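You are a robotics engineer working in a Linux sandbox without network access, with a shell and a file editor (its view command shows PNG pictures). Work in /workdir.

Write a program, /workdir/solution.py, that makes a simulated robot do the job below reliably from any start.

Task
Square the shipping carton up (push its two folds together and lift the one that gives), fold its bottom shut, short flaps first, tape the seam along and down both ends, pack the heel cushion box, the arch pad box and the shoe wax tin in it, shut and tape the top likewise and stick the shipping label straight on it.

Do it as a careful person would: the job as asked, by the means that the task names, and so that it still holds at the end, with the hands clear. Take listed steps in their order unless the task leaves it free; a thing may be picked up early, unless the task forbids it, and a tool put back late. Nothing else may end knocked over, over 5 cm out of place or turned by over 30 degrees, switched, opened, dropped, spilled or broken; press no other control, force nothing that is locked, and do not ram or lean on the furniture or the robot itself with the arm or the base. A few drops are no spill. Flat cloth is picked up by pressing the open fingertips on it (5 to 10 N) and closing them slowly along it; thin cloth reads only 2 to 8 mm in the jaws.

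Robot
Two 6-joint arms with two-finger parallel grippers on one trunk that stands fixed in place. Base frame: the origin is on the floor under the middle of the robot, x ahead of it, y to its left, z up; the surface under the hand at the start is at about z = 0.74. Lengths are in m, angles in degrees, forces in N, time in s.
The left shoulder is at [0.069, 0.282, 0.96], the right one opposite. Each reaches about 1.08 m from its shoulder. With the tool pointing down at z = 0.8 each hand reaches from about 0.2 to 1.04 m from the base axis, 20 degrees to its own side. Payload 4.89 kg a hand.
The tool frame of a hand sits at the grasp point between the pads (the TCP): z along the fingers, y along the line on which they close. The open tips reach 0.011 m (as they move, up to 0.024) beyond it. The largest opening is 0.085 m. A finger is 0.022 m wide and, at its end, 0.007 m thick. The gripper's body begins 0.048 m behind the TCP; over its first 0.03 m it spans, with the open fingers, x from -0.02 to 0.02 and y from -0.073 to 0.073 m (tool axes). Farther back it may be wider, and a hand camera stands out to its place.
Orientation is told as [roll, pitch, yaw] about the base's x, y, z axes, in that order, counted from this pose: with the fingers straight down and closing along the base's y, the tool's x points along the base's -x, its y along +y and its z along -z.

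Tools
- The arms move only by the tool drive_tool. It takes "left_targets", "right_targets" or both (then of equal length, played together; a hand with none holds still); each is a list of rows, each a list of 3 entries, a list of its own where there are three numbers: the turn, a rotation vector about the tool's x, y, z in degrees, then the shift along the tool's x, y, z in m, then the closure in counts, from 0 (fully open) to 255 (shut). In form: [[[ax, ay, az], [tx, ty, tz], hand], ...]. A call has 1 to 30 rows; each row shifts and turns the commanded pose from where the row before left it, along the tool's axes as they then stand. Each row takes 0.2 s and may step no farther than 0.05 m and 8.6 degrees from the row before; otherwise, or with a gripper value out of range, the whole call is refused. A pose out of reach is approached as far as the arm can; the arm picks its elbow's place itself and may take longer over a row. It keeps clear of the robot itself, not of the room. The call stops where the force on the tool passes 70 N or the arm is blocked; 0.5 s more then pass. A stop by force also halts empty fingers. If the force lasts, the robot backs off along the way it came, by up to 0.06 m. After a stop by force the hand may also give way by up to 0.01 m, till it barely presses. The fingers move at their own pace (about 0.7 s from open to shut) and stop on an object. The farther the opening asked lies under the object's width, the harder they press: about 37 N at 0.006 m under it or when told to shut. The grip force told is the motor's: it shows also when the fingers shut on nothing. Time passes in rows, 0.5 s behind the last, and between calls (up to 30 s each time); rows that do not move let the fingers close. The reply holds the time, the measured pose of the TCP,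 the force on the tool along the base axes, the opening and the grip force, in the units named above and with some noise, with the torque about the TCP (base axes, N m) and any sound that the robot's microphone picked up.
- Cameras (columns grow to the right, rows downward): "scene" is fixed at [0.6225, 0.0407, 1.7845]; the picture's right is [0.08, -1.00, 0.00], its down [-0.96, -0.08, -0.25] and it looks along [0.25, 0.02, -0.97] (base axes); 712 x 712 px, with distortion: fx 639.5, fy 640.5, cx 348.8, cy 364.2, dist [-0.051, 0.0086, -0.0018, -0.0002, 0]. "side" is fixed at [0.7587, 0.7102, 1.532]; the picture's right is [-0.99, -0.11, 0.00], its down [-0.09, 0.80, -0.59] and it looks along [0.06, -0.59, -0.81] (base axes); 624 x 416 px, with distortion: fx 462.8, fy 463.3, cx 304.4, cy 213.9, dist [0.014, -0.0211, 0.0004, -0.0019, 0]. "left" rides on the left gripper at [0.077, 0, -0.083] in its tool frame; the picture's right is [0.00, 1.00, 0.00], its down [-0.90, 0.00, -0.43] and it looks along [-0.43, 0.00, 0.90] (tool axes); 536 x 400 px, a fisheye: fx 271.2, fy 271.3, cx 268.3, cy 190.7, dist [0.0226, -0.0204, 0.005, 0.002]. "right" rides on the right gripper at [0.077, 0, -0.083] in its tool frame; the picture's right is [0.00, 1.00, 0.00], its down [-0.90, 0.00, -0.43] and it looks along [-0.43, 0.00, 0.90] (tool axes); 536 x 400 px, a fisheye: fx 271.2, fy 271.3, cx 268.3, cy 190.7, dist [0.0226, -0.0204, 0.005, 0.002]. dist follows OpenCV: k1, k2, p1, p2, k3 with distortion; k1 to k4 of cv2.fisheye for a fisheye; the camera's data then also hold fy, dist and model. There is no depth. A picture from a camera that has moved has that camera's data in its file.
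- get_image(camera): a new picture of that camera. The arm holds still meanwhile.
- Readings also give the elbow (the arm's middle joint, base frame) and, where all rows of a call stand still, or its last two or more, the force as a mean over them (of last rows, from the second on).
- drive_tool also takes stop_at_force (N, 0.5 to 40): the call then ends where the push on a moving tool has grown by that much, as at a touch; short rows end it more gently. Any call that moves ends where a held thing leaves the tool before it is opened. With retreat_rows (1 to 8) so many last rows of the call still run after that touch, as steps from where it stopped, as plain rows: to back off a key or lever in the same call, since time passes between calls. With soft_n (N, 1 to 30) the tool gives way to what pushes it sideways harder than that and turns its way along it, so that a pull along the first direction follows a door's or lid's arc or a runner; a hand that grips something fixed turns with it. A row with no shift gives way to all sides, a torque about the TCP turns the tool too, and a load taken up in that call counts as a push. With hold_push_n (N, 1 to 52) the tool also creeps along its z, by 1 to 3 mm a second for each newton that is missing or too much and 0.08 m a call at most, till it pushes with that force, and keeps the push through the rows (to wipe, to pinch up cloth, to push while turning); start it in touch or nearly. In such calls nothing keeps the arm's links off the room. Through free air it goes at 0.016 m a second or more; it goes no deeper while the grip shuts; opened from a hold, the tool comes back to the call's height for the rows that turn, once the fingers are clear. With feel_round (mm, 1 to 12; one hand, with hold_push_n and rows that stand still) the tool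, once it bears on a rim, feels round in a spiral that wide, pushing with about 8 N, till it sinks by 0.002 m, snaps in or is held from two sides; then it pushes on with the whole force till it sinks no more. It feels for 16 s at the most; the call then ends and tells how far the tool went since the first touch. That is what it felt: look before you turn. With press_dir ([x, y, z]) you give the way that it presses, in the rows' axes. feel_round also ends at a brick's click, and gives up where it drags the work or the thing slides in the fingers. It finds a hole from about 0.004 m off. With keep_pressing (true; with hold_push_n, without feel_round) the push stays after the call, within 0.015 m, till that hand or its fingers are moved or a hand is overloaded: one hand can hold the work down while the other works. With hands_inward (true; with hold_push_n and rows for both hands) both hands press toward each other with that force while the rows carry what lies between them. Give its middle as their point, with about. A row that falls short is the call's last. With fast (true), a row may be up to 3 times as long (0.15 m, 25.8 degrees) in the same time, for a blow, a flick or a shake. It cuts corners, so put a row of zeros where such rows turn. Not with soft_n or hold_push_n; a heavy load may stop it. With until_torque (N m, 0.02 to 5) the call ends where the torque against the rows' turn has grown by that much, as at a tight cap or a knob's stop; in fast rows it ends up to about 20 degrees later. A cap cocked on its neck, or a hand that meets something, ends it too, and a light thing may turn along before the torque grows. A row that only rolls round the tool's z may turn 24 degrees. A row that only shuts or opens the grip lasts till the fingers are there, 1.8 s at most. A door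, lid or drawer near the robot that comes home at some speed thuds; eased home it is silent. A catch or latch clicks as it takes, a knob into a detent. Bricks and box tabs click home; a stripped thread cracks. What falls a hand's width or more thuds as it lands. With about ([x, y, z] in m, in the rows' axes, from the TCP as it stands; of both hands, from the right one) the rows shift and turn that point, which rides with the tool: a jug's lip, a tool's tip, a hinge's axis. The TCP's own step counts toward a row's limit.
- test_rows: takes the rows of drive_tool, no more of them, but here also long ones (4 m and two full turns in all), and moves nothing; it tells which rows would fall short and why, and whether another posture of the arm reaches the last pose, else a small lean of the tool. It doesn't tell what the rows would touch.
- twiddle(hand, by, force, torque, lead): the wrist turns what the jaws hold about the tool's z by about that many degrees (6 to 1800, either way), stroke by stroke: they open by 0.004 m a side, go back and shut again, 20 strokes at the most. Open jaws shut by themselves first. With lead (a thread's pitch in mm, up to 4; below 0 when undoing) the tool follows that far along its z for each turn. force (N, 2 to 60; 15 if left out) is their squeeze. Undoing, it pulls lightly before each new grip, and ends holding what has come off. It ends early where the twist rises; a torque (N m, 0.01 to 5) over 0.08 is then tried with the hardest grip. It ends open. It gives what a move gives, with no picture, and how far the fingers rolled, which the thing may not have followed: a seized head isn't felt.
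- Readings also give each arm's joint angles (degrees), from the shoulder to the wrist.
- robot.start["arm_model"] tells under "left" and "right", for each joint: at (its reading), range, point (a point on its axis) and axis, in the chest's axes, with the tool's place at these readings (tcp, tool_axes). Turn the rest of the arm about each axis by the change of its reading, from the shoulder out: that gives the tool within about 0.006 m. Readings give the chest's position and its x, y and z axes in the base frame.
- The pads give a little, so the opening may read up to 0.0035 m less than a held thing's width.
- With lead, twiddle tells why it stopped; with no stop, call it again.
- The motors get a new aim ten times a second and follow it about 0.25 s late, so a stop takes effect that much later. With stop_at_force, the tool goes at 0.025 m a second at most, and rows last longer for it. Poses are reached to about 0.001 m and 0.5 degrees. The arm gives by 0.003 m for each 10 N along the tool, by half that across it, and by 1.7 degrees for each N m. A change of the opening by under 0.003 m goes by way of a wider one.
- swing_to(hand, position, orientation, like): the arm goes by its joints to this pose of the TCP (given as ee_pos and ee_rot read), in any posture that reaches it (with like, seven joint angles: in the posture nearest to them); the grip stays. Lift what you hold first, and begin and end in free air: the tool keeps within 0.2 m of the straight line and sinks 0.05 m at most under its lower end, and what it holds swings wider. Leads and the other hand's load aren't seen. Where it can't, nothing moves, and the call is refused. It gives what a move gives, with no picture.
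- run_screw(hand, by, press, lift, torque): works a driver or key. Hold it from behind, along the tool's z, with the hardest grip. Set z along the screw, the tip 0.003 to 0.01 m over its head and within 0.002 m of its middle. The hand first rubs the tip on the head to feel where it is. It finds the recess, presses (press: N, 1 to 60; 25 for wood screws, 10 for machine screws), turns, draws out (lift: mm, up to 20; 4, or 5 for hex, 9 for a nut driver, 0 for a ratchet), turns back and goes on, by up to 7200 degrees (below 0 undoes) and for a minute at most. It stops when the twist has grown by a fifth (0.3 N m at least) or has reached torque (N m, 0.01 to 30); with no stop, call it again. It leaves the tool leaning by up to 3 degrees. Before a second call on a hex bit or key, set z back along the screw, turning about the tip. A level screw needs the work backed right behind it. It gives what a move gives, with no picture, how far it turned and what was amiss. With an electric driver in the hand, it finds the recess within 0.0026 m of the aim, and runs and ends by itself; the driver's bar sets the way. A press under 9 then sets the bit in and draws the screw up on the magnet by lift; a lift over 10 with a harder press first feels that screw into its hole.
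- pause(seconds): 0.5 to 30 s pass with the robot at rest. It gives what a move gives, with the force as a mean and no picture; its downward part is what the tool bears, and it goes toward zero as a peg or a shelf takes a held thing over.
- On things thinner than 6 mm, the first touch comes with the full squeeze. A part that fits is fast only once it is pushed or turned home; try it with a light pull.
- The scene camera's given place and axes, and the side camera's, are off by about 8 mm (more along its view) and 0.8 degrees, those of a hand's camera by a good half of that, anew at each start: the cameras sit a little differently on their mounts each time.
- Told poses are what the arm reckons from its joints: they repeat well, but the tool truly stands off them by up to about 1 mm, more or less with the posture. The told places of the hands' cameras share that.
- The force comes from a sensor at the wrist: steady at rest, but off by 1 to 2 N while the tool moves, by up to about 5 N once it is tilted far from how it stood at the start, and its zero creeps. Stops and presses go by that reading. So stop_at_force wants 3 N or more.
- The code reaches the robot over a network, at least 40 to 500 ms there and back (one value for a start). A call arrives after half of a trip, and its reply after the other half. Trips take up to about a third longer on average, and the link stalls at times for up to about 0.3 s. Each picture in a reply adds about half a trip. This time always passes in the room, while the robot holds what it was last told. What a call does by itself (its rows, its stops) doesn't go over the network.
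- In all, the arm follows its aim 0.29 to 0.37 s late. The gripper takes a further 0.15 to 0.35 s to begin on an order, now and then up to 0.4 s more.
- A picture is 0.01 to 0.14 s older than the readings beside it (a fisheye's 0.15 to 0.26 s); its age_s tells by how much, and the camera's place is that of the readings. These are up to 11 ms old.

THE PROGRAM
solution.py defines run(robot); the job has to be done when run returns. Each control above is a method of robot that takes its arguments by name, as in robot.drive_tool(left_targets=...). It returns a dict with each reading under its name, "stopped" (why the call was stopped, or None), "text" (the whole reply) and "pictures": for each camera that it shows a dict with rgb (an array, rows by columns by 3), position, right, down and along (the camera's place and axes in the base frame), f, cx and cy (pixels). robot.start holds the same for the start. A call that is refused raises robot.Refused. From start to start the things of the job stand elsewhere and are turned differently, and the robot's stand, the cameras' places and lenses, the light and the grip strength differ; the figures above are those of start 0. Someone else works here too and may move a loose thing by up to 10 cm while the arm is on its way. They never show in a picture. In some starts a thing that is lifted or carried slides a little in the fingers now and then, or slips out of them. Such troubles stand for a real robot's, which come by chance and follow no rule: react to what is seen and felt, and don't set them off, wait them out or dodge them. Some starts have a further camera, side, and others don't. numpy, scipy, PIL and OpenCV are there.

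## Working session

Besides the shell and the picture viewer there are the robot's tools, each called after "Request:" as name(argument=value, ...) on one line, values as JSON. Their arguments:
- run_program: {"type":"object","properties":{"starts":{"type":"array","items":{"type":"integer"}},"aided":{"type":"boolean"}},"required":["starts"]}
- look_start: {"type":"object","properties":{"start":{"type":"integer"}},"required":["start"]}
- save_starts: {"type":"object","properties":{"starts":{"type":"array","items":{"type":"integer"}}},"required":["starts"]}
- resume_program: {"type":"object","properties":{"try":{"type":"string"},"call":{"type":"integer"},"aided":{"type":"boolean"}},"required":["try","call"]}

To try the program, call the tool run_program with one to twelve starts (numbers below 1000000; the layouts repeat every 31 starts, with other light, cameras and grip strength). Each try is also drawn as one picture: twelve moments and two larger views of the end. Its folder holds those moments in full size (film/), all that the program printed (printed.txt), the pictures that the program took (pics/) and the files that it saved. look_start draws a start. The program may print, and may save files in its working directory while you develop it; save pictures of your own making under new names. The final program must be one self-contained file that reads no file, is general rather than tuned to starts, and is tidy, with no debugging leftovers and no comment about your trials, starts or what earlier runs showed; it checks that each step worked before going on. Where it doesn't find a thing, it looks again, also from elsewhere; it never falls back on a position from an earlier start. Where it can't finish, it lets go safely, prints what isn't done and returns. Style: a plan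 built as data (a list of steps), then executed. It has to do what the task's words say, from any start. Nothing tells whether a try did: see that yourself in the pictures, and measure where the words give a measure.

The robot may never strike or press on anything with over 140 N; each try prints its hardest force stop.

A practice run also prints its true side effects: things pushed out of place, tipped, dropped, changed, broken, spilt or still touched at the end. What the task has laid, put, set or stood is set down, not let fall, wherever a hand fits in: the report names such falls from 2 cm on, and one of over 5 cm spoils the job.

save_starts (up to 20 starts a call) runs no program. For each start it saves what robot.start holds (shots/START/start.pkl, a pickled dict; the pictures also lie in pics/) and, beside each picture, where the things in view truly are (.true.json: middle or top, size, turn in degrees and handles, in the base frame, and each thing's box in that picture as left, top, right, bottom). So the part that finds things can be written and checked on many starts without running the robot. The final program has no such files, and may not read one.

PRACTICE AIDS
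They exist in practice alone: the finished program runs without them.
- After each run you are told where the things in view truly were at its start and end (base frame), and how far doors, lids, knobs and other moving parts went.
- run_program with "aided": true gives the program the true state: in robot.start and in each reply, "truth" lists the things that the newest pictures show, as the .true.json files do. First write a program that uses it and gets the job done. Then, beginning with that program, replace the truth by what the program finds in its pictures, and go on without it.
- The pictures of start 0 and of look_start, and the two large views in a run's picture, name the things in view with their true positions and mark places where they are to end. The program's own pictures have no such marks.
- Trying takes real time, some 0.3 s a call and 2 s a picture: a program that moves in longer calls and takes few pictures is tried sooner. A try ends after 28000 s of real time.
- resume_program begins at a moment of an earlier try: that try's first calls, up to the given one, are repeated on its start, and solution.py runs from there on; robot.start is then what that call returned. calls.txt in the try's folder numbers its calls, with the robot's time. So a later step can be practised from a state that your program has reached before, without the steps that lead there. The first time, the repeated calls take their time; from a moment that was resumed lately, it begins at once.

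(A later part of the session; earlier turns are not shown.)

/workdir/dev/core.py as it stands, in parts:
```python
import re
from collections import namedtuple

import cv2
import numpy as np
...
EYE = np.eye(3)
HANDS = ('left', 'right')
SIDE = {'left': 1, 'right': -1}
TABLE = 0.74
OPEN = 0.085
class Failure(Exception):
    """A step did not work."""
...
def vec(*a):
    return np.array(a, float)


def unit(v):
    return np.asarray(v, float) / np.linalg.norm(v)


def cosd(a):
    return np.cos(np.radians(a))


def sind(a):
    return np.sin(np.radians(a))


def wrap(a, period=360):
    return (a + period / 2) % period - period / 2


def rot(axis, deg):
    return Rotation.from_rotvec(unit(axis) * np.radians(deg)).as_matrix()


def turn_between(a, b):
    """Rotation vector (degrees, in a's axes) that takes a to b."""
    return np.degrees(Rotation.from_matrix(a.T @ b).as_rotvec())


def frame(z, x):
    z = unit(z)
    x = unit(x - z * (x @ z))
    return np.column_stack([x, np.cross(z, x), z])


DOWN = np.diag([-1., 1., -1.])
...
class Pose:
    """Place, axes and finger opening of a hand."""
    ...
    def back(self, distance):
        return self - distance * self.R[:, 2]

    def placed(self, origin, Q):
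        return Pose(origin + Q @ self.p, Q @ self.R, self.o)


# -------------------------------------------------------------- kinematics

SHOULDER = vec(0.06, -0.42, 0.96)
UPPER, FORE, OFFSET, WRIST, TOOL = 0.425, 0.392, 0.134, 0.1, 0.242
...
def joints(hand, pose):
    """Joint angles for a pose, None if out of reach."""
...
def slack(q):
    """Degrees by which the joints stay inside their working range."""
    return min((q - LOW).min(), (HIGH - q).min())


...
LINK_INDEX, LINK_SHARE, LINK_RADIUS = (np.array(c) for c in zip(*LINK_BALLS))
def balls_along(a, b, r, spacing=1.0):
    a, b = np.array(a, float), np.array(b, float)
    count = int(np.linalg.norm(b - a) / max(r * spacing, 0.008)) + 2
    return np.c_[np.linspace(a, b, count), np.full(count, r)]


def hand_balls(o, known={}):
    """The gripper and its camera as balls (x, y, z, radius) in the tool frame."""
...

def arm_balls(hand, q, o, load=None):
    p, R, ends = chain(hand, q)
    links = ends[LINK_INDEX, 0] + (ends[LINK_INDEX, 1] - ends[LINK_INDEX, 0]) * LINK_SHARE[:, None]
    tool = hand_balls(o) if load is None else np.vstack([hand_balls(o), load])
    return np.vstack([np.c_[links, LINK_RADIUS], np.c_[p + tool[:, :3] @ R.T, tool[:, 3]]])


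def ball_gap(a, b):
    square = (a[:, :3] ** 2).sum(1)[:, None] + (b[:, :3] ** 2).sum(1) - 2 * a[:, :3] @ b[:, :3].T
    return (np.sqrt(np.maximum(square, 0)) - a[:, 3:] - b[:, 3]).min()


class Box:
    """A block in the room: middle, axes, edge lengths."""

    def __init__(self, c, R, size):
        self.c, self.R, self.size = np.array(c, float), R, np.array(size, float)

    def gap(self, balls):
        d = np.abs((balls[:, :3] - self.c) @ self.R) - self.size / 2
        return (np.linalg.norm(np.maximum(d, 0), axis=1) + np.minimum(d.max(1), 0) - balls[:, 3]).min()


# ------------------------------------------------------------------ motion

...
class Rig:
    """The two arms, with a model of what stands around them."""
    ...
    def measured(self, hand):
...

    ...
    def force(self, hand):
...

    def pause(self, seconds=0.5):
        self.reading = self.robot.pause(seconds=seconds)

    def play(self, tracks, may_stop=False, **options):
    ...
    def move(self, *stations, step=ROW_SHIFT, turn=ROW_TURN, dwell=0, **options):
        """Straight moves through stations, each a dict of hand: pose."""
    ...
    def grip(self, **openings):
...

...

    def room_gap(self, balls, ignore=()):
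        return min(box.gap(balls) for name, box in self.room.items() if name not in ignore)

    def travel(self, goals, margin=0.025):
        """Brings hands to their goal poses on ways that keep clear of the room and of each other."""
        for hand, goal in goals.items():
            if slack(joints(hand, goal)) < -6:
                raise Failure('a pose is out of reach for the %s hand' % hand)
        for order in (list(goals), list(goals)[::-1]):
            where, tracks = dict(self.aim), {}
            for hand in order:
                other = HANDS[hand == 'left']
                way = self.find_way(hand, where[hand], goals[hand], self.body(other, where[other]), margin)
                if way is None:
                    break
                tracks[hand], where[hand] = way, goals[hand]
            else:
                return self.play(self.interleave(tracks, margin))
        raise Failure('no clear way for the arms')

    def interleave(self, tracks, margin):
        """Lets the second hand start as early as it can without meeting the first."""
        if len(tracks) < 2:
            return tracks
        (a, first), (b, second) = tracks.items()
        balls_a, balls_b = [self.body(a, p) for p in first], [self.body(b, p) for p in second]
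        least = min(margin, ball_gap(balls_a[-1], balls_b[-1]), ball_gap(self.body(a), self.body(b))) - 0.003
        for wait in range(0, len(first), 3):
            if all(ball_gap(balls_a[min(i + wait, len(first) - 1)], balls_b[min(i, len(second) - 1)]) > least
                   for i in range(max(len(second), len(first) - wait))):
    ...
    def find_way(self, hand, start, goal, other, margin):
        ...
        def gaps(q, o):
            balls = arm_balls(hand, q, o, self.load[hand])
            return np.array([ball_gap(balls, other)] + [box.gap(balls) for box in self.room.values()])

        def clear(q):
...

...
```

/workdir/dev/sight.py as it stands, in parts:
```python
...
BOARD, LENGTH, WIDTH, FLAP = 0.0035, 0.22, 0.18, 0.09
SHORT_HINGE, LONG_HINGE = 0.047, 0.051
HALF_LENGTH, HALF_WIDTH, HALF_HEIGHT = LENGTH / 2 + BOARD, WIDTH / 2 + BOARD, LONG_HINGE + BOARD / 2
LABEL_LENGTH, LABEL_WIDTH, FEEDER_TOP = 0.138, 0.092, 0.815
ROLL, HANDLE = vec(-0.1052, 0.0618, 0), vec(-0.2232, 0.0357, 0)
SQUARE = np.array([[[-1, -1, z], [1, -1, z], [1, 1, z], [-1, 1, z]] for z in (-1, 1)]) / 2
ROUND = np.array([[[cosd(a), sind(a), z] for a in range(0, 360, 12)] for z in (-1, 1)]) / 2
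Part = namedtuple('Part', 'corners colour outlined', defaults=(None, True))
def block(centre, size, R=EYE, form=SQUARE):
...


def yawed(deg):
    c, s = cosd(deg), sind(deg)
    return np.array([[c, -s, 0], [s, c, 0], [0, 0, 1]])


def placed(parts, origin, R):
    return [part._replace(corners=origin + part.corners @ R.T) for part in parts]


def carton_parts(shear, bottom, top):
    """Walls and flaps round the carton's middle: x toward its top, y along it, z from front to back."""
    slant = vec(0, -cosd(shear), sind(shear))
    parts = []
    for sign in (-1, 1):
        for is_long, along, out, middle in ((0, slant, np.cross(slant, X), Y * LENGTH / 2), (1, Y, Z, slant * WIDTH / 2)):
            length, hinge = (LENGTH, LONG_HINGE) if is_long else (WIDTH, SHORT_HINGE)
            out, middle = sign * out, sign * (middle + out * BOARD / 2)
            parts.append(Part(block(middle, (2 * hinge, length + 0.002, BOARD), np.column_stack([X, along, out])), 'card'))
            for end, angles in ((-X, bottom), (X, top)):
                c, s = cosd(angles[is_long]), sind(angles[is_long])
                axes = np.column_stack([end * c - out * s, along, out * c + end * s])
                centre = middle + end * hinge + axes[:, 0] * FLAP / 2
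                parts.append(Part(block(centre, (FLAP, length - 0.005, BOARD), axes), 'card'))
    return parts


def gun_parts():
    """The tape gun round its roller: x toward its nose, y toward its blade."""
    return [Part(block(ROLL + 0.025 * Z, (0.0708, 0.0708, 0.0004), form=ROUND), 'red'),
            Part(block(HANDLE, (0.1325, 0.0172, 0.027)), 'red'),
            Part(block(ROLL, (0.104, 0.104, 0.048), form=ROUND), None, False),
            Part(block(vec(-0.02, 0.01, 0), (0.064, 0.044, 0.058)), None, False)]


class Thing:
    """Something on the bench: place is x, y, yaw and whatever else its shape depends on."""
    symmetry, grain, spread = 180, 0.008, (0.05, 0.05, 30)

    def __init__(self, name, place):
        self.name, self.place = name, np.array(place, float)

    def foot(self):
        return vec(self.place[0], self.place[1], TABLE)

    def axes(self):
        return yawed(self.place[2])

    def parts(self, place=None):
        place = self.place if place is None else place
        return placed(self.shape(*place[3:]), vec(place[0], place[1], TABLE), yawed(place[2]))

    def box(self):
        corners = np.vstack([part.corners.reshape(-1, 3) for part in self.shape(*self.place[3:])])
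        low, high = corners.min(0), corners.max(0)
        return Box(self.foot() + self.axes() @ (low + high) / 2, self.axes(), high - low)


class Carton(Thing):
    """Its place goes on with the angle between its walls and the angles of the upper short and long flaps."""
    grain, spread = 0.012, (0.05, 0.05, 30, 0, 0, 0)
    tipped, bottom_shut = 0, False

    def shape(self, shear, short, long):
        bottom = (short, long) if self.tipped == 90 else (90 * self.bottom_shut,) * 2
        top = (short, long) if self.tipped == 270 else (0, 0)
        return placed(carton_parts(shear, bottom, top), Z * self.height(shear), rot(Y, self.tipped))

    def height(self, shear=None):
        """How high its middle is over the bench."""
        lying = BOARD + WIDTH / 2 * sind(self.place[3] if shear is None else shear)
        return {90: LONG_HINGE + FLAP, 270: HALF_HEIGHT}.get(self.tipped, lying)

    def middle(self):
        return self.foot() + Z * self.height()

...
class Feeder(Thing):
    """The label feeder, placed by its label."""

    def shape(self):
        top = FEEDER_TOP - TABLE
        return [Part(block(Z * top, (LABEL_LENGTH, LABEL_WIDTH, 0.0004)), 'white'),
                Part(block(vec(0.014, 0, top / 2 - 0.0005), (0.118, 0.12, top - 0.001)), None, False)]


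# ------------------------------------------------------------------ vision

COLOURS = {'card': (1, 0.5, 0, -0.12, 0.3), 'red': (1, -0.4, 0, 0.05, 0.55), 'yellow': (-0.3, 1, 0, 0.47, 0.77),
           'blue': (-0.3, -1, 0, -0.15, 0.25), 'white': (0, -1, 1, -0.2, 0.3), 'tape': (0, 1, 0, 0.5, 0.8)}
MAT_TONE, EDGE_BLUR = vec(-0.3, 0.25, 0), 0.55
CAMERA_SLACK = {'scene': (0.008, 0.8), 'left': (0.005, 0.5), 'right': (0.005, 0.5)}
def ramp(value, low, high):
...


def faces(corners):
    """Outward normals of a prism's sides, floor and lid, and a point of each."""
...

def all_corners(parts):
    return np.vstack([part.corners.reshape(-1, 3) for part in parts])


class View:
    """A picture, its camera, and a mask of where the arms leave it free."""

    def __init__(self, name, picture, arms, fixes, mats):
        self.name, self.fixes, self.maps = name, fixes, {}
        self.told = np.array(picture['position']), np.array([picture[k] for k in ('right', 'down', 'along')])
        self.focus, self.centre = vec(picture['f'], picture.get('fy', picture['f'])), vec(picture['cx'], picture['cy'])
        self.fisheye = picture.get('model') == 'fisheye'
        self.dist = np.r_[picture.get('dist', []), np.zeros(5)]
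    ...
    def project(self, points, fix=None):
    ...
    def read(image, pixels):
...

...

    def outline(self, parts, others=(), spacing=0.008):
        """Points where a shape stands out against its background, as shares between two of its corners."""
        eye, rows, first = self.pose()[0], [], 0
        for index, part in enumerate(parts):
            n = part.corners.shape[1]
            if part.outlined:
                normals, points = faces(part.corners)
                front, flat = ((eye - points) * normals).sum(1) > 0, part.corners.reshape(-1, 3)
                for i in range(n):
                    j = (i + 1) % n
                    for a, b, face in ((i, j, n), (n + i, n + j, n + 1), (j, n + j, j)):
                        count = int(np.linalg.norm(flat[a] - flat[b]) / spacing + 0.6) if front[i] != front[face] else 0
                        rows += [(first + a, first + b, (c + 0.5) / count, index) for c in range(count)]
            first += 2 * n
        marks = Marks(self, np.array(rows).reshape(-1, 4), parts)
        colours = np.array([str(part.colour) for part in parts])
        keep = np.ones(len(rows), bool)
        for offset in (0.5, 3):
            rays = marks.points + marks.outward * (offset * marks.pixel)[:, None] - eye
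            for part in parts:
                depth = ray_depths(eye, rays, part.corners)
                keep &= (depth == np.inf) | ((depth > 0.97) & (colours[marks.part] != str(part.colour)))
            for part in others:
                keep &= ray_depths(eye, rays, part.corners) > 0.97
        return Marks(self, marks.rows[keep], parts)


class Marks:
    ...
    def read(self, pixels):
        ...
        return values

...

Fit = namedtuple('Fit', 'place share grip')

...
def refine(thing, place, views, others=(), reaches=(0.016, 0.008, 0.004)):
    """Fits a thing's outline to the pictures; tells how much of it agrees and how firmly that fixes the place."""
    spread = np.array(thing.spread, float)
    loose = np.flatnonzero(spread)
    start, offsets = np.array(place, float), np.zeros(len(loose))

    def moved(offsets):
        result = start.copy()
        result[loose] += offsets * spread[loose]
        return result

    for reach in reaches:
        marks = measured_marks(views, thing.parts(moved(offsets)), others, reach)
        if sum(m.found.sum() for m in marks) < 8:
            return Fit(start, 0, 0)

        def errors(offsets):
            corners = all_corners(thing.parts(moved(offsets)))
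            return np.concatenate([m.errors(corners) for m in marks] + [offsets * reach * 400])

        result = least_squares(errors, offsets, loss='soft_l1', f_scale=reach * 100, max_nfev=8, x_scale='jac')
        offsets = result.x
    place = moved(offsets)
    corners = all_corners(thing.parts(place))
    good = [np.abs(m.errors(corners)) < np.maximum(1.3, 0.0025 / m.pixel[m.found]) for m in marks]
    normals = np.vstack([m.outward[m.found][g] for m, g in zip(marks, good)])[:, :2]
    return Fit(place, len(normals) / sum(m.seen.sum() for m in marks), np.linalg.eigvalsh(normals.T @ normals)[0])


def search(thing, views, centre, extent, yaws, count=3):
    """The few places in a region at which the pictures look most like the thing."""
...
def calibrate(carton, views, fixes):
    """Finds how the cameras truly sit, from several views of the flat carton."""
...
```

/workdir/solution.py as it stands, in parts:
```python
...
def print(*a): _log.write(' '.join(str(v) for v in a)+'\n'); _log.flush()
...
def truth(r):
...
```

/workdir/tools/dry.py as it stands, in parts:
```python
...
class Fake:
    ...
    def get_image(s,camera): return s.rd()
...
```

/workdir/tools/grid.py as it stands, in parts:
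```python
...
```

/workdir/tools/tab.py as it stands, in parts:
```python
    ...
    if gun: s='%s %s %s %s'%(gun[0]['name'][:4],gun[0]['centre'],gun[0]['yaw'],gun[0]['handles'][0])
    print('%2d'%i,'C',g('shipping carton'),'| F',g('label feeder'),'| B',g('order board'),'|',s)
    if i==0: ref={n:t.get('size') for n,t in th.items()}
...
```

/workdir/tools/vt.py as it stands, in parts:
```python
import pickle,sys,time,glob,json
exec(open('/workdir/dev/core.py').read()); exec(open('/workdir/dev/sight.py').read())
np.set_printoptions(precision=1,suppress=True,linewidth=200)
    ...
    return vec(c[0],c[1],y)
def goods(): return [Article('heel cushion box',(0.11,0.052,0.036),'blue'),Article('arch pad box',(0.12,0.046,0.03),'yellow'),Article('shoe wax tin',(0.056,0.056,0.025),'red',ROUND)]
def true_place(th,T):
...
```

View /workdir/start0/pics/000_side.png

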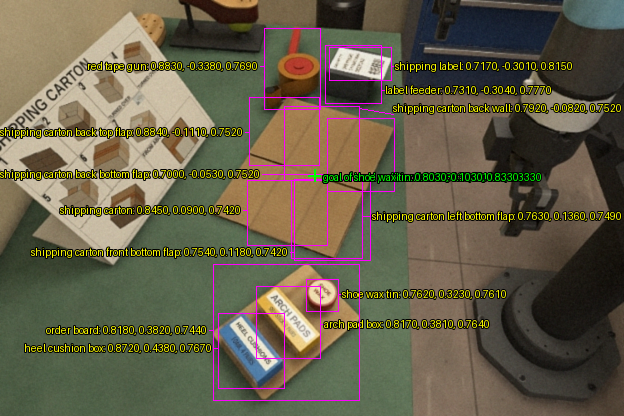

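```bash
cd /workdir && for i in 018 019 020 021 022 023 024 025 026; do echo "== $i $(head -c 0 /dev/null) $(grep -c . runs/${i}_start2/log.txt) $(stat -c %y runs/${i}_start2/log.txt | cut -c12-19)"; done; for i in 021 024; do echo == $i; cut -c1-190 runs/${i}_start2/log.txt; done; ls runs/024_start2/pics runs/017_start2/pics runs/018_start2/pics
```

```text
== 018  21 19:18:19
== 019  22 19:22:58
== 020  13 19:26:46
== 021  21 19:31:00
== 022  6 19:35:37
== 023  17 19:40:28
== 024  25 19:45:14
== 025  21 19:53:56
== 026  42 19:58:05
== 021
L t248 roller s-135.1 z-54.8 k0.6 F s1.6 z-5.7 k0.0 Tk-0.03 o21.9 | L s-2.0 z14.9 k2.0   | gun -142 51 -3 [0.681, -0.011, 0.881] -39.0 90 [90, 90]
press t250 roller s-125.2 z-56.4 k0.9 F s-2.8 z-0.3 k0.4 Tk0.43 o21.9 | L s-1.9 z15.3 k2.1   | gun -142 52 -3 [0.681, -0.011, 0.881] -39.0 90 [90, 90]
press t252 roller s-123.8 z-56.6 k0.5 F s-4.9 z-0.3 k0.0 Tk0.76 o21.9 | L s-1.1 z15.5 k2.5   | gun -142 52 -3 [0.681, -0.01, 0.882] -39.0 90 [90, 90]
press t253 roller s-122.7 z-57.2 k0.6 F s-5.3 z0.1 k-0.0 Tk0.92 o21.9 | L s-0.6 z16.0 k2.3   | gun -142 53 -3 [0.681, -0.01, 0.882] -39.0 90 [90, 90]
wall -0.12191966637062454
corner t257 roller s-109.0 z10.6 k0.8 F s-0.6 z-0.2 k-1.0 Tk-0.08 o21.9 | L s-1.4 z15.3 k1.9  heard: rip | gun -141 53 -3 [0.681, -0.01, 0.881] -39.0 90 [90, 90]
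top t258 roller s-109.3 z9.5 k0.0 F s-3.1 z7.0 k-0.7 Tk0.25 o21.9 | L s-2.0 z15.2 k2.3  heard: rip | gun -142 52 -2 [0.681, -0.01, 0.881] -39.0 90 [90, 90]
top t260 roller s-81.8 z9.9 k0.0 F s-1.4 z10.4 k-1.0 Tk0.09 o21.9 | L s-2.5 z14.8 k1.6  heard: rip | gun -142 52 -3 [0.681, -0.01, 0.881] -39.0 90 [90, 90]
top t262 roller s-52.4 z9.8 k0.3 F s-0.8 z11.0 k-0.4 Tk0.19 o21.9 | L s-2.0 z15.1 k1.6  heard: rip | gun -142 52 -3 [0.681, -0.01, 0.881] -39.0 90 [90, 90]
top t264 roller s-23.3 z9.5 k0.3 F s-1.9 z10.6 k-0.1 Tk0.29 o21.9 | L s-2.2 z15.0 k1.4  heard: rip | gun -142 52 -3 [0.681, -0.01, 0.881] -39.0 90 [90, 90]
off t266 roller s-22.9 z9.5 k0.4 F s-1.1 z10.2 k0.4 Tk0.29 o21.9 | L s-1.4 z1.6 k1.4   | gun -142 52 -3 [0.681, -0.011, 0.881] -39.0 90 [90, 90]
top t273 roller s25.6 z8.3 k0.6 F s-1.3 z7.6 k-1.1 Tk0.61 o21.9 | L s0.4 z0.5 k0.7  heard: rip, rip | gun -142 53 -2 [0.681, -0.011, 0.881] -39.0 90 [90, 90]
top t276 roller s75.8 z7.4 k0.6 F s-1.0 z5.4 k-0.4 Tk0.64 o21.9 | L s0.5 z1.3 k0.8  heard: rip, rip | gun -142 52 -3 [0.681, -0.01, 0.881] -39.0 90 [90, 90]
h2 t280 roller s76.1 z7.3 k0.5 F s-1.6 z5.6 k-0.7 Tk0.69 o21.9 | L s2.2 z16.5 k1.0   | gun -142 53 -3 [0.681, -0.01, 0.881] -39.0 90 [90, 90]
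edge t282 roller s119.3 z1.2 k1.5 F s0.3 z0.7 k-0.3 Tk-0.17 o21.9 | L s2.2 z17.2 k1.4  heard: rip | gun -142 52 -3 [0.681, -0.01, 0.881] -39.0 90 [90, 90]
corner t284 roller s128.3 z-6.5 k0.9 F s-0.3 z0.0 k-0.6 Tk-0.24 o21.9 | L s1.9 z17.4 k1.6   | gun -142 52 -3 [0.681, -0.01, 0.881] -39.0 90 [90, 90]
corner t285 roller s125.5 z-13.1 k0.0 F s3.0 z1.8 k-0.9 Tk-0.30 o21.9 | L s2.0 z17.1 k1.1   | gun -142 52 -2 [0.681, -0.01, 0.881] -39.0 90 [90, 90]
down t287 roller s125.8 z-17.6 k-3.3 F s14.5 z17.3 k-1.7 Tk0.95 o22.4 | L s-1.4 z15.7 k2.2  heard: rip | gun -142 53 -2 [0.682, -0.012, 0.881] -39.0 90 [90, 90]
down t289 roller s126.2 z-34.7 k-2.7 F s18.6 z17.9 k0.2 Tk1.36 o24.8 | L s-6.7 z14.6 k-0.3   | gun -147 57 -2 [0.692, -0.019, 0.881] -37.0 90 [90, 90]
cut38 t290 roller s127.4 z-34.9 k-3.6 F s19.8 z20.6 k0.5 Tk1.13 o25.1 | L s-6.4 z14.4 k-0.4   | gun -147 58 -1 [0.698, -0.022, 0.881] -36.0 90 [90, 90]
away t292 roller s156.1 z-53.2 k0.9 F s-0.1 z-0.5 k-1.2 Tk-0.19 o22.4 | L s-3.8 z15.7 k0.7   | gun -144 51 -1 [0.698, -0.022, 0.881] -36.0 90 [90, 90]
== 024
top t282 roller s93.8 z6.6 k1.1 F s-0.3 z3.4 k0.2 Tk0.32 o21.9 | L s2.3 z17.3 k1.0  heard: rip | gun -142 52 -3 [0.681, -0.01, 0.881] -39.0 90 [90, 90]
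top t284 roller s106.7 z6.5 k1.5 F s-1.4 z4.0 k-0.2 Tk0.45 o21.9 | L s2.4 z17.4 k1.4   | gun -142 53 -3 [0.681, -0.01, 0.881] -39.0 90 [90, 90]
corner t286 roller s117.1 z0.4 k1.7 F s3.4 z3.2 k-0.4 Tk0.42 o21.9 | L s1.7 z16.9 k1.1   | gun -142 53 -3 [0.681, -0.01, 0.881] -39.0 90 [90, 90]
corner t288 roller s121.0 z-2.8 k1.1 F s5.7 z5.5 k-1.6 Tk0.76 o21.9 | L s1.4 z16.8 k1.0   | gun -142 53 -2 [0.681, -0.01, 0.881] -39.0 90 [90, 90]
feel t289 roller s123.2 z-18.4 k0.3 F s5.0 z0.4 k-0.4 Tk-0.29 o21.9 | L s0.3 z16.7 k1.1  heard: rip | gun -142 52 -3 [0.683, -0.011, 0.881] -39.0 90 [90, 90]
down t291 roller s123.0 z-26.1 k1.0 F s5.6 z0.3 k-0.5 Tk-0.29 o21.9 | L s-0.1 z16.6 k0.9  heard: rip | gun -142 52 -2 [0.683, -0.011, 0.881] -39.0 90 [90, 90]
down t292 roller s123.0 z-40.3 k0.9 F s4.5 z0.9 k-0.6 Tk-0.30 o21.9 | L s0.5 z16.5 k0.8   | gun -142 52 -2 [0.683, -0.011, 0.881] -39.0 90 [90, 90]
down t294 roller s122.9 z-54.7 k0.7 F s5.3 z1.4 k0.4 Tk-0.31 o21.9 | L s0.0 z16.6 k0.8  heard: rip | gun -142 52 -2 [0.683, -0.011, 0.881] -39.0 90 [90, 90]
cut25 t296 roller s122.7 z-53.4 k-0.2 F s0.3 z-0.2 k-0.7 Tk-0.24 o21.9 | L s-0.7 z16.5 k1.1   | gun -142 53 -2 [0.683, -0.012, 0.881] -39.0 90 [90, 90]
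cut42 t298 roller s124.2 z-52.4 k0.7 F s1.5 z-0.4 k0.4 Tk-0.40 o21.9 | L s0.1 z16.4 k0.6   | gun -142 52 -3 [0.683, -0.012, 0.881] -39.0 90 [90, 90]
cut48 t299 roller s124.2 z-52.7 k0.7 F s1.5 z-0.2 k-0.8 Tk-0.41 o21.9 | L s-0.1 z16.8 k0.6   | gun -142 52 -2 [0.683, -0.012, 0.881] -39.0 90 [90, 90]
cut52 t300 roller s125.8 z-52.3 k0.5 F s4.8 z0.0 k0.8 Tk-0.58 o21.9 | L s-0.2 z16.2 k0.5  heard: snap | gun -142 52 -3 [0.683, -0.012, 0.881] -39.0 90 [90, 90]
away t303 roller s149.2 z-52.5 k0.1 F s0.1 z0.5 k-0.7 Tk-0.17 o21.9 | L s-0.1 z0.3 k0.6   | gun -142 52 -3 [0.683, -0.012, 0.881] -39.0 90 [90, 90]
view 25
 t=315.2 |l 581.0 170.0 984.3 F0.6 -2.2 2.5 o84.8 |r 906.4 -448.3 831.1 F-0.3 -1.0 -3.9 o21.9
[-0.13, -0.1, -0.01]
0.006 t=317.3 |l 581.4 170.0 984.1 F0.4 -2.3 2.7 o84.8 |r 907.3 -448.6 777.1 F-0.2 0.6 -4.3 o21.9
[-0.36, -0.13, 0.02]
0.003 t=318.8 |l 581.4 170.0 984.1 F0.5 -2.0 2.3 o84.8 |r 907.3 -448.6 775.0 F-0.6 0.7 -3.5 o21.9
[-0.29, -0.16, -0.01]
0.001 t=320.2 |l 581.4 170.0 984.1 F0.6 -2.4 2.1 o84.8 |r 906.6 -449.0 773.1 F0.3 -0.4 -2.6 o21.9
[0.14, -0.09, 0.01]
-0.001 t=321.7 |l 581.3 170.0 984.2 F0.6 -2.2 2.3 o84.8 |r 906.8 -449.3 772.5 F-0.3 -1.2 0.0 o21.9
[0.34, -0.02, 0.0]
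  T  bbf=90 bw=91 carton[0.683, -0.012, 0.881] y-39.0 t90 fbf=90 lbf=90 lw=89 rbf=90 red tape gun[0.889, -0.405, 0.769] y90.0 t0
runs/017_start2/pics:
122_side.json
122_side.png
133_side.json
133_side.png
138_right.json
138_right.png
141_right.json
141_right.png
143_right.json
143_right.png
146_right.json
146_right.png
147_side.json
147_side.png
148_left.json
148_left.png

runs/018_start2/pics:
149_left.json
149_left.png
156_side.json
156_side.png
162_side.json
162_side.png
163_scene.json
163_scene.png
164_left.json
164_left.png

runs/024_start2/pics:
188_left.json
188_left.png
195_right.json
195_right.png
```

```bash
cd /workdir && python3 tools/grid.py a 3 1.0 runs/017_start2/pics/{138,141,146}_right.png runs/017_start2/pics/148_left.png runs/024_start2/pics/188_left.png $(ls runs/026_start2/pics/*_left.png | tail -1); cut -c1-200 runs/026_start2/log.txt | grep -v "^    " 
```

```text
near t=361.7 |l 787.6 172.0 1039.6 F-0.7 -1.9 3.5 o84.8 |r 695.1 47.5 1039.1 F0.8 0.9 -1.6 o0.3
45 t=363.2 |l 787.7 172.0 1039.6 F-0.5 -2.2 3.7 o84.8 |r 687.7 52.8 1029.2 F0.9 0.6 -0.9 o0.3
32 t=365.0 |l 787.7 172.0 1039.6 F0.3 -2.0 3.5 o84.8 |r 674.5 64.0 1008.7 F0.4 0.4 -0.6 o0.3
20 t=367.1 |l 787.6 172.0 1039.6 F-0.2 -2.9 3.3 o84.8 |r 665.6 71.5 986.4 F0.7 1.0 -0.6 o0.3
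12 t=368.8 |l 787.7 172.0 1039.6 F-0.2 -2.2 3.1 o84.8 |r 662.1 74.2 970.0 F0.8 0.5 -0.7 o0.3
7 t=370.3 |l 787.7 172.0 1039.6 F-0.5 -2.5 3.3 o84.8 |r 661.8 74.5 960.5 F0.0 1.5 -0.4 o0.3
p1 t=375.6 |l 756.0 1.5 959.6 F-0.8 1.0 6.0 o50.0 |r 662.1 74.0 959.5 F1.0 0.0 -0.9 o0.3
p2 t=378.5 |l 727.6 25.3 959.3 F-1.0 1.3 5.6 o50.5 |r 662.1 74.0 959.5 F1.1 0.2 -2.2 o0.3
open t=380.4 |l 727.6 25.3 959.2 F-1.2 1.1 4.9 o50.5 |r 661.8 74.1 960.7 F0.3 0.5 -1.6 o8.1
back t=381.9 |l 727.6 25.3 959.2 F-1.2 1.3 4.8 o50.5 |r 656.2 78.2 964.3 F1.3 0.9 -0.6 o8.1
back t=383.3 |l 727.6 25.3 959.2 F-1.2 1.1 4.6 o50.5 |r 651.3 82.9 968.1 F1.2 0.8 -1.1 o8.1
back t=385.1 |l 727.6 25.3 959.2 F-1.2 0.9 5.1 o50.5 |r 645.2 87.2 972.0 F0.4 0.5 -1.8 o8.1
back t=386.7 |l 727.6 25.3 959.2 F-0.9 1.2 4.9 o50.5 |r 634.6 96.2 979.3 F0.0 1.3 -1.4 o8.1
off t=388.3 |l 727.3 24.2 1010.0 F-1.0 0.9 0.6 o50.0 |r 634.7 96.2 979.1 F0.5 0.1 0.1 o8.1
```

View /workdir/v/a.png

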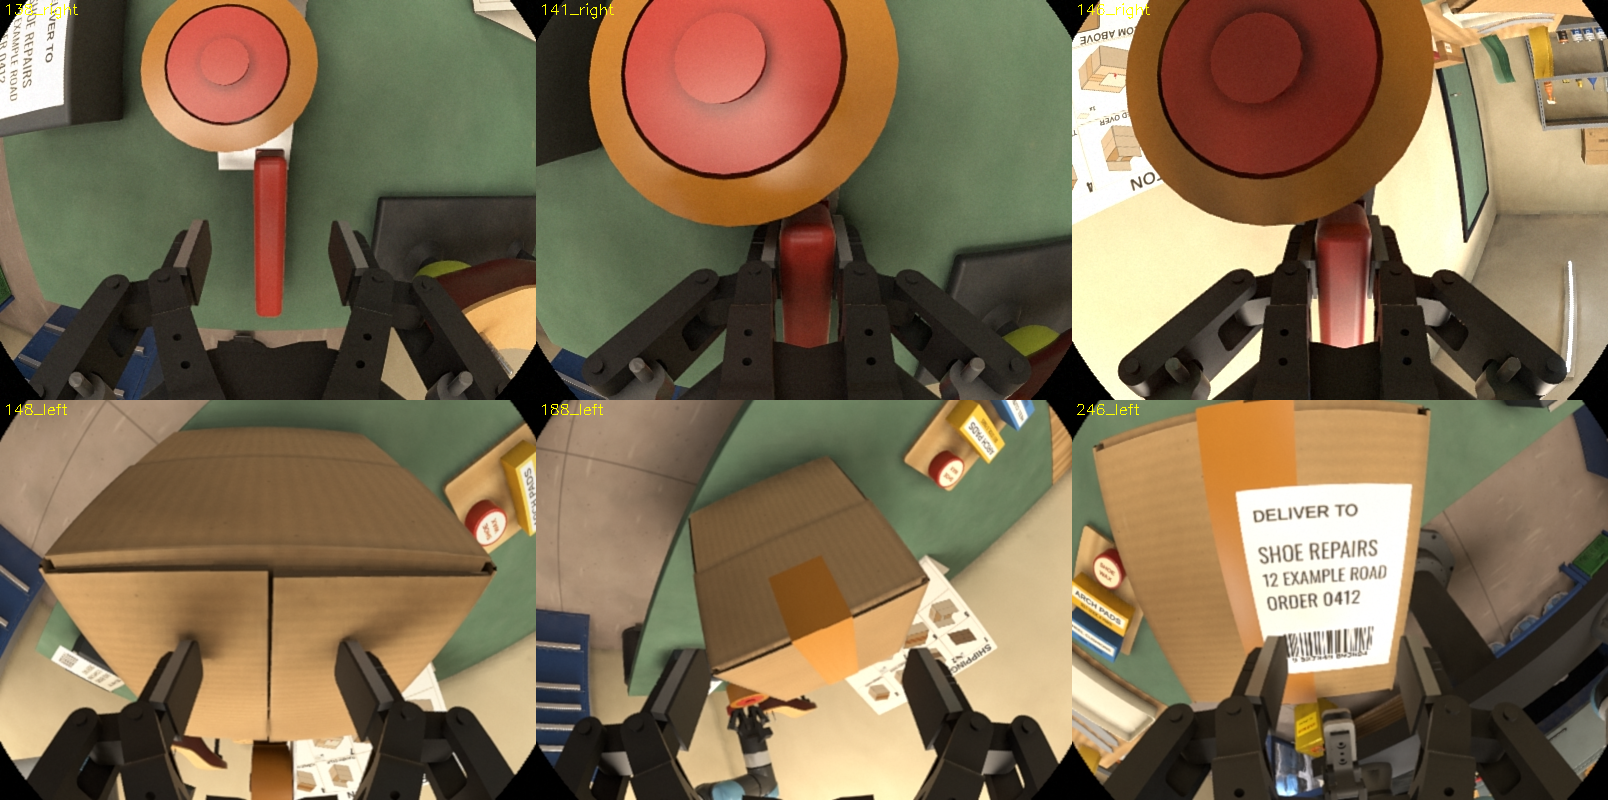

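```bash
cd /workdir && cp -r dev /tmp/dev_backup_ctx2 && python3 - <<'E'
s=open('dev/core.py').read()
a=s.index('class Box:'); b=s.index('# ------------------------------------------------------------------ motion')
s=s[:a]+'''class Blocks:
    """The boxes that enclose some prisms, each given by the corners of its floor and its lid."""

    def __init__(self, prisms):
        self.R = np.array([frame(high[0] - low[0], low[1] - low[0]) for low, high in prisms])
        local = [corners.reshape(-1, 3) @ R for corners, R in zip(prisms, self.R)]
        low, high = np.array([p.min(0) for p in local]), np.array([p.max(0) for p in local])
        self.middle, self.half = (low + high)[:, None] / 2, (high - low)[:, None] / 2

    def gap(self, balls):
        d = np.abs(balls[:, :3] @ self.R - self.middle) - self.half
        return (np.sqrt((np.maximum(d, 0) ** 2).sum(2)) + np.minimum(d.max(2), 0) - balls[:, 3]).min()


'''+s[b:]
s=s.replace('''def arm_balls(hand, q, o, load=None):''','''def moved_balls(balls, origin, R):
    return np.c_[origin + balls[:, :3] @ R.T, balls[:, 3]]


def arm_balls(hand, q, o, load=None):''')
s=s.replace("return np.vstack([np.c_[links, LINK_RADIUS], np.c_[p + tool[:, :3] @ R.T, tool[:, 3]]])","return np.vstack([np.c_[links, LINK_RADIUS], moved_balls(tool, p, R)])")
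s=s.replace('''    def placed(self, origin, Q):
        return Pose(origin + Q @ self.p, Q @ self.R, self.o)
''','''    def placed(self, origin, Q):
        return Pose(origin + Q @ self.p, Q @ self.R, self.o)

    def inverse(self):
        """Origin and axes of the outer frame as seen from the hand."""
        return -self.p @ self.R, self.R.T
''')
s=s.replace('''    def pause(self, seconds=0.5):
        self.reading = self.robot.pause(seconds=seconds)
''','''    def torque(self, hand):
        return np.array(self.reading[hand + '_ft_torque'])

    def heard(self, sound):
        return re.search(r'heard:.*\\b%s\\b' % sound, self.reading['text']) is not None

    def pause(self, seconds=0.5):
        self.reading = self.robot.pause(seconds=seconds)
''')
s=s.replace('''    def room_gap(self, balls, ignore=()):
        return min(box.gap(balls) for name, box in self.room.items() if name not in ignore)
''','''    def room_gap(self, balls, ignore=()):
        return min(blocks.gap(balls) for name, blocks in self.room.items() if name not in ignore)

    def leeway(self, stations, ignore=(), floor=-1.0):
        """The least gap at these stations; a degree that a joint has to spare counts as 2 mm."""
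        least = 1.0
        for station in stations:
            for hand, pose in station.items():
                least = min(least, slack(joints(hand, pose)) * 0.002)
            if least > floor:
                bodies = [self.body(hand, pose) for hand, pose in station.items()]
                least = min(least, self.room_gap(np.vstack(bodies), ignore), ball_gap(*bodies) if len(bodies) > 1 else 1)
            if least <= floor:
                break
        return least

    def choose(self, options, stations, ignore=(), enough=0.015):
        """The first option whose stations leave enough leeway, else the one that leaves most."""
        best, most = None, -1.0
        for option in options:
            leeway = self.leeway(stations(option), ignore, most)
            if leeway > most:
                best, most = option, leeway
            if most >= enough:
                break
        if most < -0.002:
            raise Failure('there is no room for the arms')
        return best
''')
s=s.replace("[box.gap(balls) for box in self.room.values()]","[blocks.gap(balls) for blocks in self.room.values()]")
s=s.replace('''def frame(z, x):''','''def yawed(deg):
    c, s = cosd(deg), sind(deg)
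    return np.array([[c, -s, 0], [s, c, 0], [0, 0, 1]])


def frame(z, x):''')
s=s.replace("import re\nfrom collections import namedtuple\n","import re\nfrom collections import namedtuple\nfrom itertools import product\n")
open('dev/core.py','w').write(s)

s=open('dev/sight.py').read()
a=s.index('def yawed(deg):'); b=s.index('def placed(parts')
s=s[:a]+s[b:]
a=s.index('def gun_parts():'); b=s.index('# ------------------------------------------------------------------ vision')
s=s[:a]+'''class Thing:
    """Something on the bench: place is x, y, yaw and whatever else its shape depends on."""
    spread, grain, least_share = (0.05, 0.05, 30), 0.008, 0.6
    turns = np.arange(-90, 90, 12)

    def __init__(self, name, *place):
        self.name, self.place = name, np.array(place or (0, 0, 0), float)

    def foot(self):
        return vec(self.place[0], self.place[1], TABLE)

    def middle(self):
        return all_corners(self.parts()).mean(0)

    def axes(self):
        return yawed(self.place[2])

    def parts(self, place=None):
        place = self.place if place is None else place
        return placed(self.shape(*place[3:]), vec(place[0], place[1], TABLE), yawed(place[2]))

    def guesses(self):
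        """The places from which a fit sets out."""
        return [self.place]


class Carton(Thing):
    """Its place goes on with the angle between its walls and the angles of the upper short and long flaps."""
    grain, least_share, turns = 0.012, 0.5, np.arange(-48, 49, 8)
    tipped, opened, bottom_shut = LYING, False, False

    @property
    def spread(self):
        return (0.05, 0.05, 30, 15 * self.opened * (not self.bottom_shut)) + (15 * self.standing(),) * 2

    def standing(self):
        return self.tipped in (BOTTOM_UP, TOP_UP)

    def shape(self, shear, short, long):
        bottom = (short, long) if self.tipped == BOTTOM_UP else (90 * self.bottom_shut,) * 2
        top = (short, long) if self.tipped == TOP_UP else (0, 0)
        return placed(carton_parts(shear, bottom, top), Z * self.height(shear), rot(Y, self.tipped))

    def height(self, shear=None):
        """How high the middle of its walls is over the bench."""
        lying = BOARD + WIDTH / 2 * sind(self.place[3] if shear is None else shear)
        return {BOTTOM_UP: LONG_HINGE + FLAP, TOP_UP: HALF_HEIGHT}.get(self.tipped, lying)

    def middle(self):
        return self.foot() + Z * self.height()

    def front(self):
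        """The middle of the wall on which it lies."""
        return self.foot() + self.axes()[:, 1] * WIDTH / 2 * cosd(self.place[3])

    def sheared(self, shear):
        """Its place with the walls at another angle."""
        return np.r_[(self.front() - self.axes()[:, 1] * WIDTH / 2 * cosd(shear))[:2], self.place[2], shear, 0, 0]

    def top(self):
        """Origin and axes of its upper face as it stands: x along the seam, y across it."""
        return self.middle() + Z * HALF_HEIGHT, yawed(self.place[2] + 90)

    def guesses(self):
        if self.standing():
            return [self.place] + [np.r_[self.place[:4], flaps] for flaps in FLAP_STATES
                                   if np.abs(self.place[4:] - flaps).max() > 15]
        return [self.place] + [self.sheared(shear) for shear in range(5, 100, 15) if self.spread[3]]


class Article(Thing):
    """A box of the order; its place goes on with the height at which it stands."""
    spread, least_share = (0.05, 0.05, 30, 0.004), 0.45

    def __init__(self, name, size, colour):
        super().__init__(name, 0, 0, 0, ORDER_BOARD[2])
        self.size, self.colour = np.array(size), 'printed ' + colour

    def shape(self, lift):
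        return [Part(block(Z * (lift + self.size[2] / 2), self.size), self.colour)]


class Tin(Article):
    spread, turns = (0.05, 0.05, 0, 0.004), np.zeros(1)

    def shape(self, lift):
        return [Part(block(Z * (lift + self.size[2] / 2), self.size - 0.001, form=ROUND), self.colour),
                Part(block(Z * (lift + self.size[2]), (0.045, 0.045, 0.0004), form=ROUND), 'white')]


class OrderBoard(Thing):
    def shape(self):
        return [Part(block(Z * ORDER_BOARD[2] / 2, ORDER_BOARD), 'card')]


class Gun(Thing):
    """The tape gun on its side, placed by its roller: x toward its nose, y toward its blade."""
    turns = np.arange(-40, 41, 8)

    def shape(self):
        return placed([Part(block(ROLL + 0.025 * Z, (0.0708, 0.0708, 0.0004), form=ROUND), 'red'),
                       Part(block(HANDLE, (0.1325, 0.0172, 0.027)), 'red'),
                       Part(block(ROLL, (0.104, 0.104, 0.048), form=ROUND), None, False),
                       Part(block(vec(-0.02, 0.01, 0), (0.064, 0.044, 0.058)), None, False)], Z * GUN_HEIGHT, EYE)


class Label(Thing):
    """The shipping label; its place goes on with the height at which it lies."""
    spread, turns = (0.05, 0.05, 30, 0), np.arange(-60, 61, 10)

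    def shape(self, height):
        return [Part(block(Z * height, (LABEL_LENGTH, LABEL_WIDTH, 0.0004)), 'white')]


class Feeder(Label):
    """The label feeder, placed by the label that it holds out."""

    def shape(self, height):
        body = block(vec(0.014, 0, height / 2 - 0.0005), (0.118, 0.12, height - 0.001))
        return super().shape(height) + [Part(body, None, False)]


class Held(Thing):
    """A thing in a hand; its place is how far it has slid along the tool's axes and turned between the pads."""
    spread = (0.02, 0.003, 0.01, 15)

    def __init__(self, thing, pose):
        super().__init__(thing.name, 0, 0, 0, 0)
        self.pose, self.gripped = pose, placed(thing.parts(), *pose.inverse())

    def parts(self, place=None):
        place = self.place if place is None else place
        return placed(placed(self.gripped, place[:3], rot(Y, place[3])), self.pose.p, self.pose.R)

    def carrying(self, pose):
        """The hand's pose that brings the thing to where this pose would, had it not slid."""
        R = pose.R @ rot(Y, -self.place[3])
        return Pose(pose.p - R @ (self.place[:3] * (1, 0, 1)), R, pose.o)


'''+s[b:]
s=s.replace('''LABEL_LENGTH, LABEL_WIDTH, FEEDER_TOP = 0.138, 0.092, 0.815
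ROLL, HANDLE = vec(-0.1052, 0.0618, 0), vec(-0.2232, 0.0357, 0)
''','''LYING, BOTTOM_UP, TURNED, TOP_UP = 0, 90, 180, 270
FLAPS_OPEN, SHORT_FOLDED, LONG_FOLDED, FLAPS_SHUT = FLAP_STATES = (0, 0), (72, 0), (85, 50), (90, 90)
LABEL_LENGTH, LABEL_WIDTH, FEEDER_HEIGHT = 0.138, 0.092, 0.075
ORDER_BOARD = vec(0.15, 0.22, 0.009)
ROLL, HANDLE, GUN_HEIGHT = vec(-0.1052, 0.0618, 0), vec(-0.2232, 0.0357, 0), 0.029
''')
a=s.index('def all_corners(parts):'); b=s.index('class View:')
ac=s[a:b]; s=s[:a]+s[b:]
s=s.replace('def carton_parts(',ac+'def carton_parts(')
s=s.replace("""            return Fit(start, 0, 0)
""","""            return Fit(start, 0, 0, sum(m.seen.sum() for m in marks))
""")
s=s.replace("Fit = namedtuple('Fit', 'place share grip')","Fit = namedtuple('Fit', 'place share firmness seen')")
s=s.replace("""    return Fit(place, len(normals) / sum(m.seen.sum() for m in marks), np.linalg.eigvalsh(normals.T @ normals)[0])""","""    seen = sum(m.seen.sum() for m in marks)
    return Fit(place, len(normals) / seen, np.linalg.eigvalsh(normals.T @ normals)[0], seen)""")
open('dev/sight.py','w').write(s)
E
cat > dev/scene.py <<'E'


# ------------------------------------------------------------------ looking

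CAMERA_AT = vec(0.077, 0, -0.083)
BENCH = Blocks([block(vec(1.1, 0, TABLE - 0.1), (1.05, 3, 0.2))])
BACK_OF_BENCH = Blocks([block(vec(1.22, 0, 0.9), (0.38, 2, 0.32))])
UNSEEN_THINGS = Blocks([block(vec(1.1, 0, TABLE), (1.05, 3, 0.3))])
AZIMUTHS = {'left': (150, 110, 185, 80), 'right': (235, 265, 200, 290)}


def camera_pose(eye, target, o=OPEN):
    """The pose in which a hand's camera looks from eye at target, past the fingers."""
    z = unit(target - eye)
    R = frame(z, -z * (1, 1, 0)) @ rot(Y, 19)
    return Pose(eye - R @ CAMERA_AT, R, o)


class Bench:
    """The things of the job, and the looking that keeps their places up to date."""

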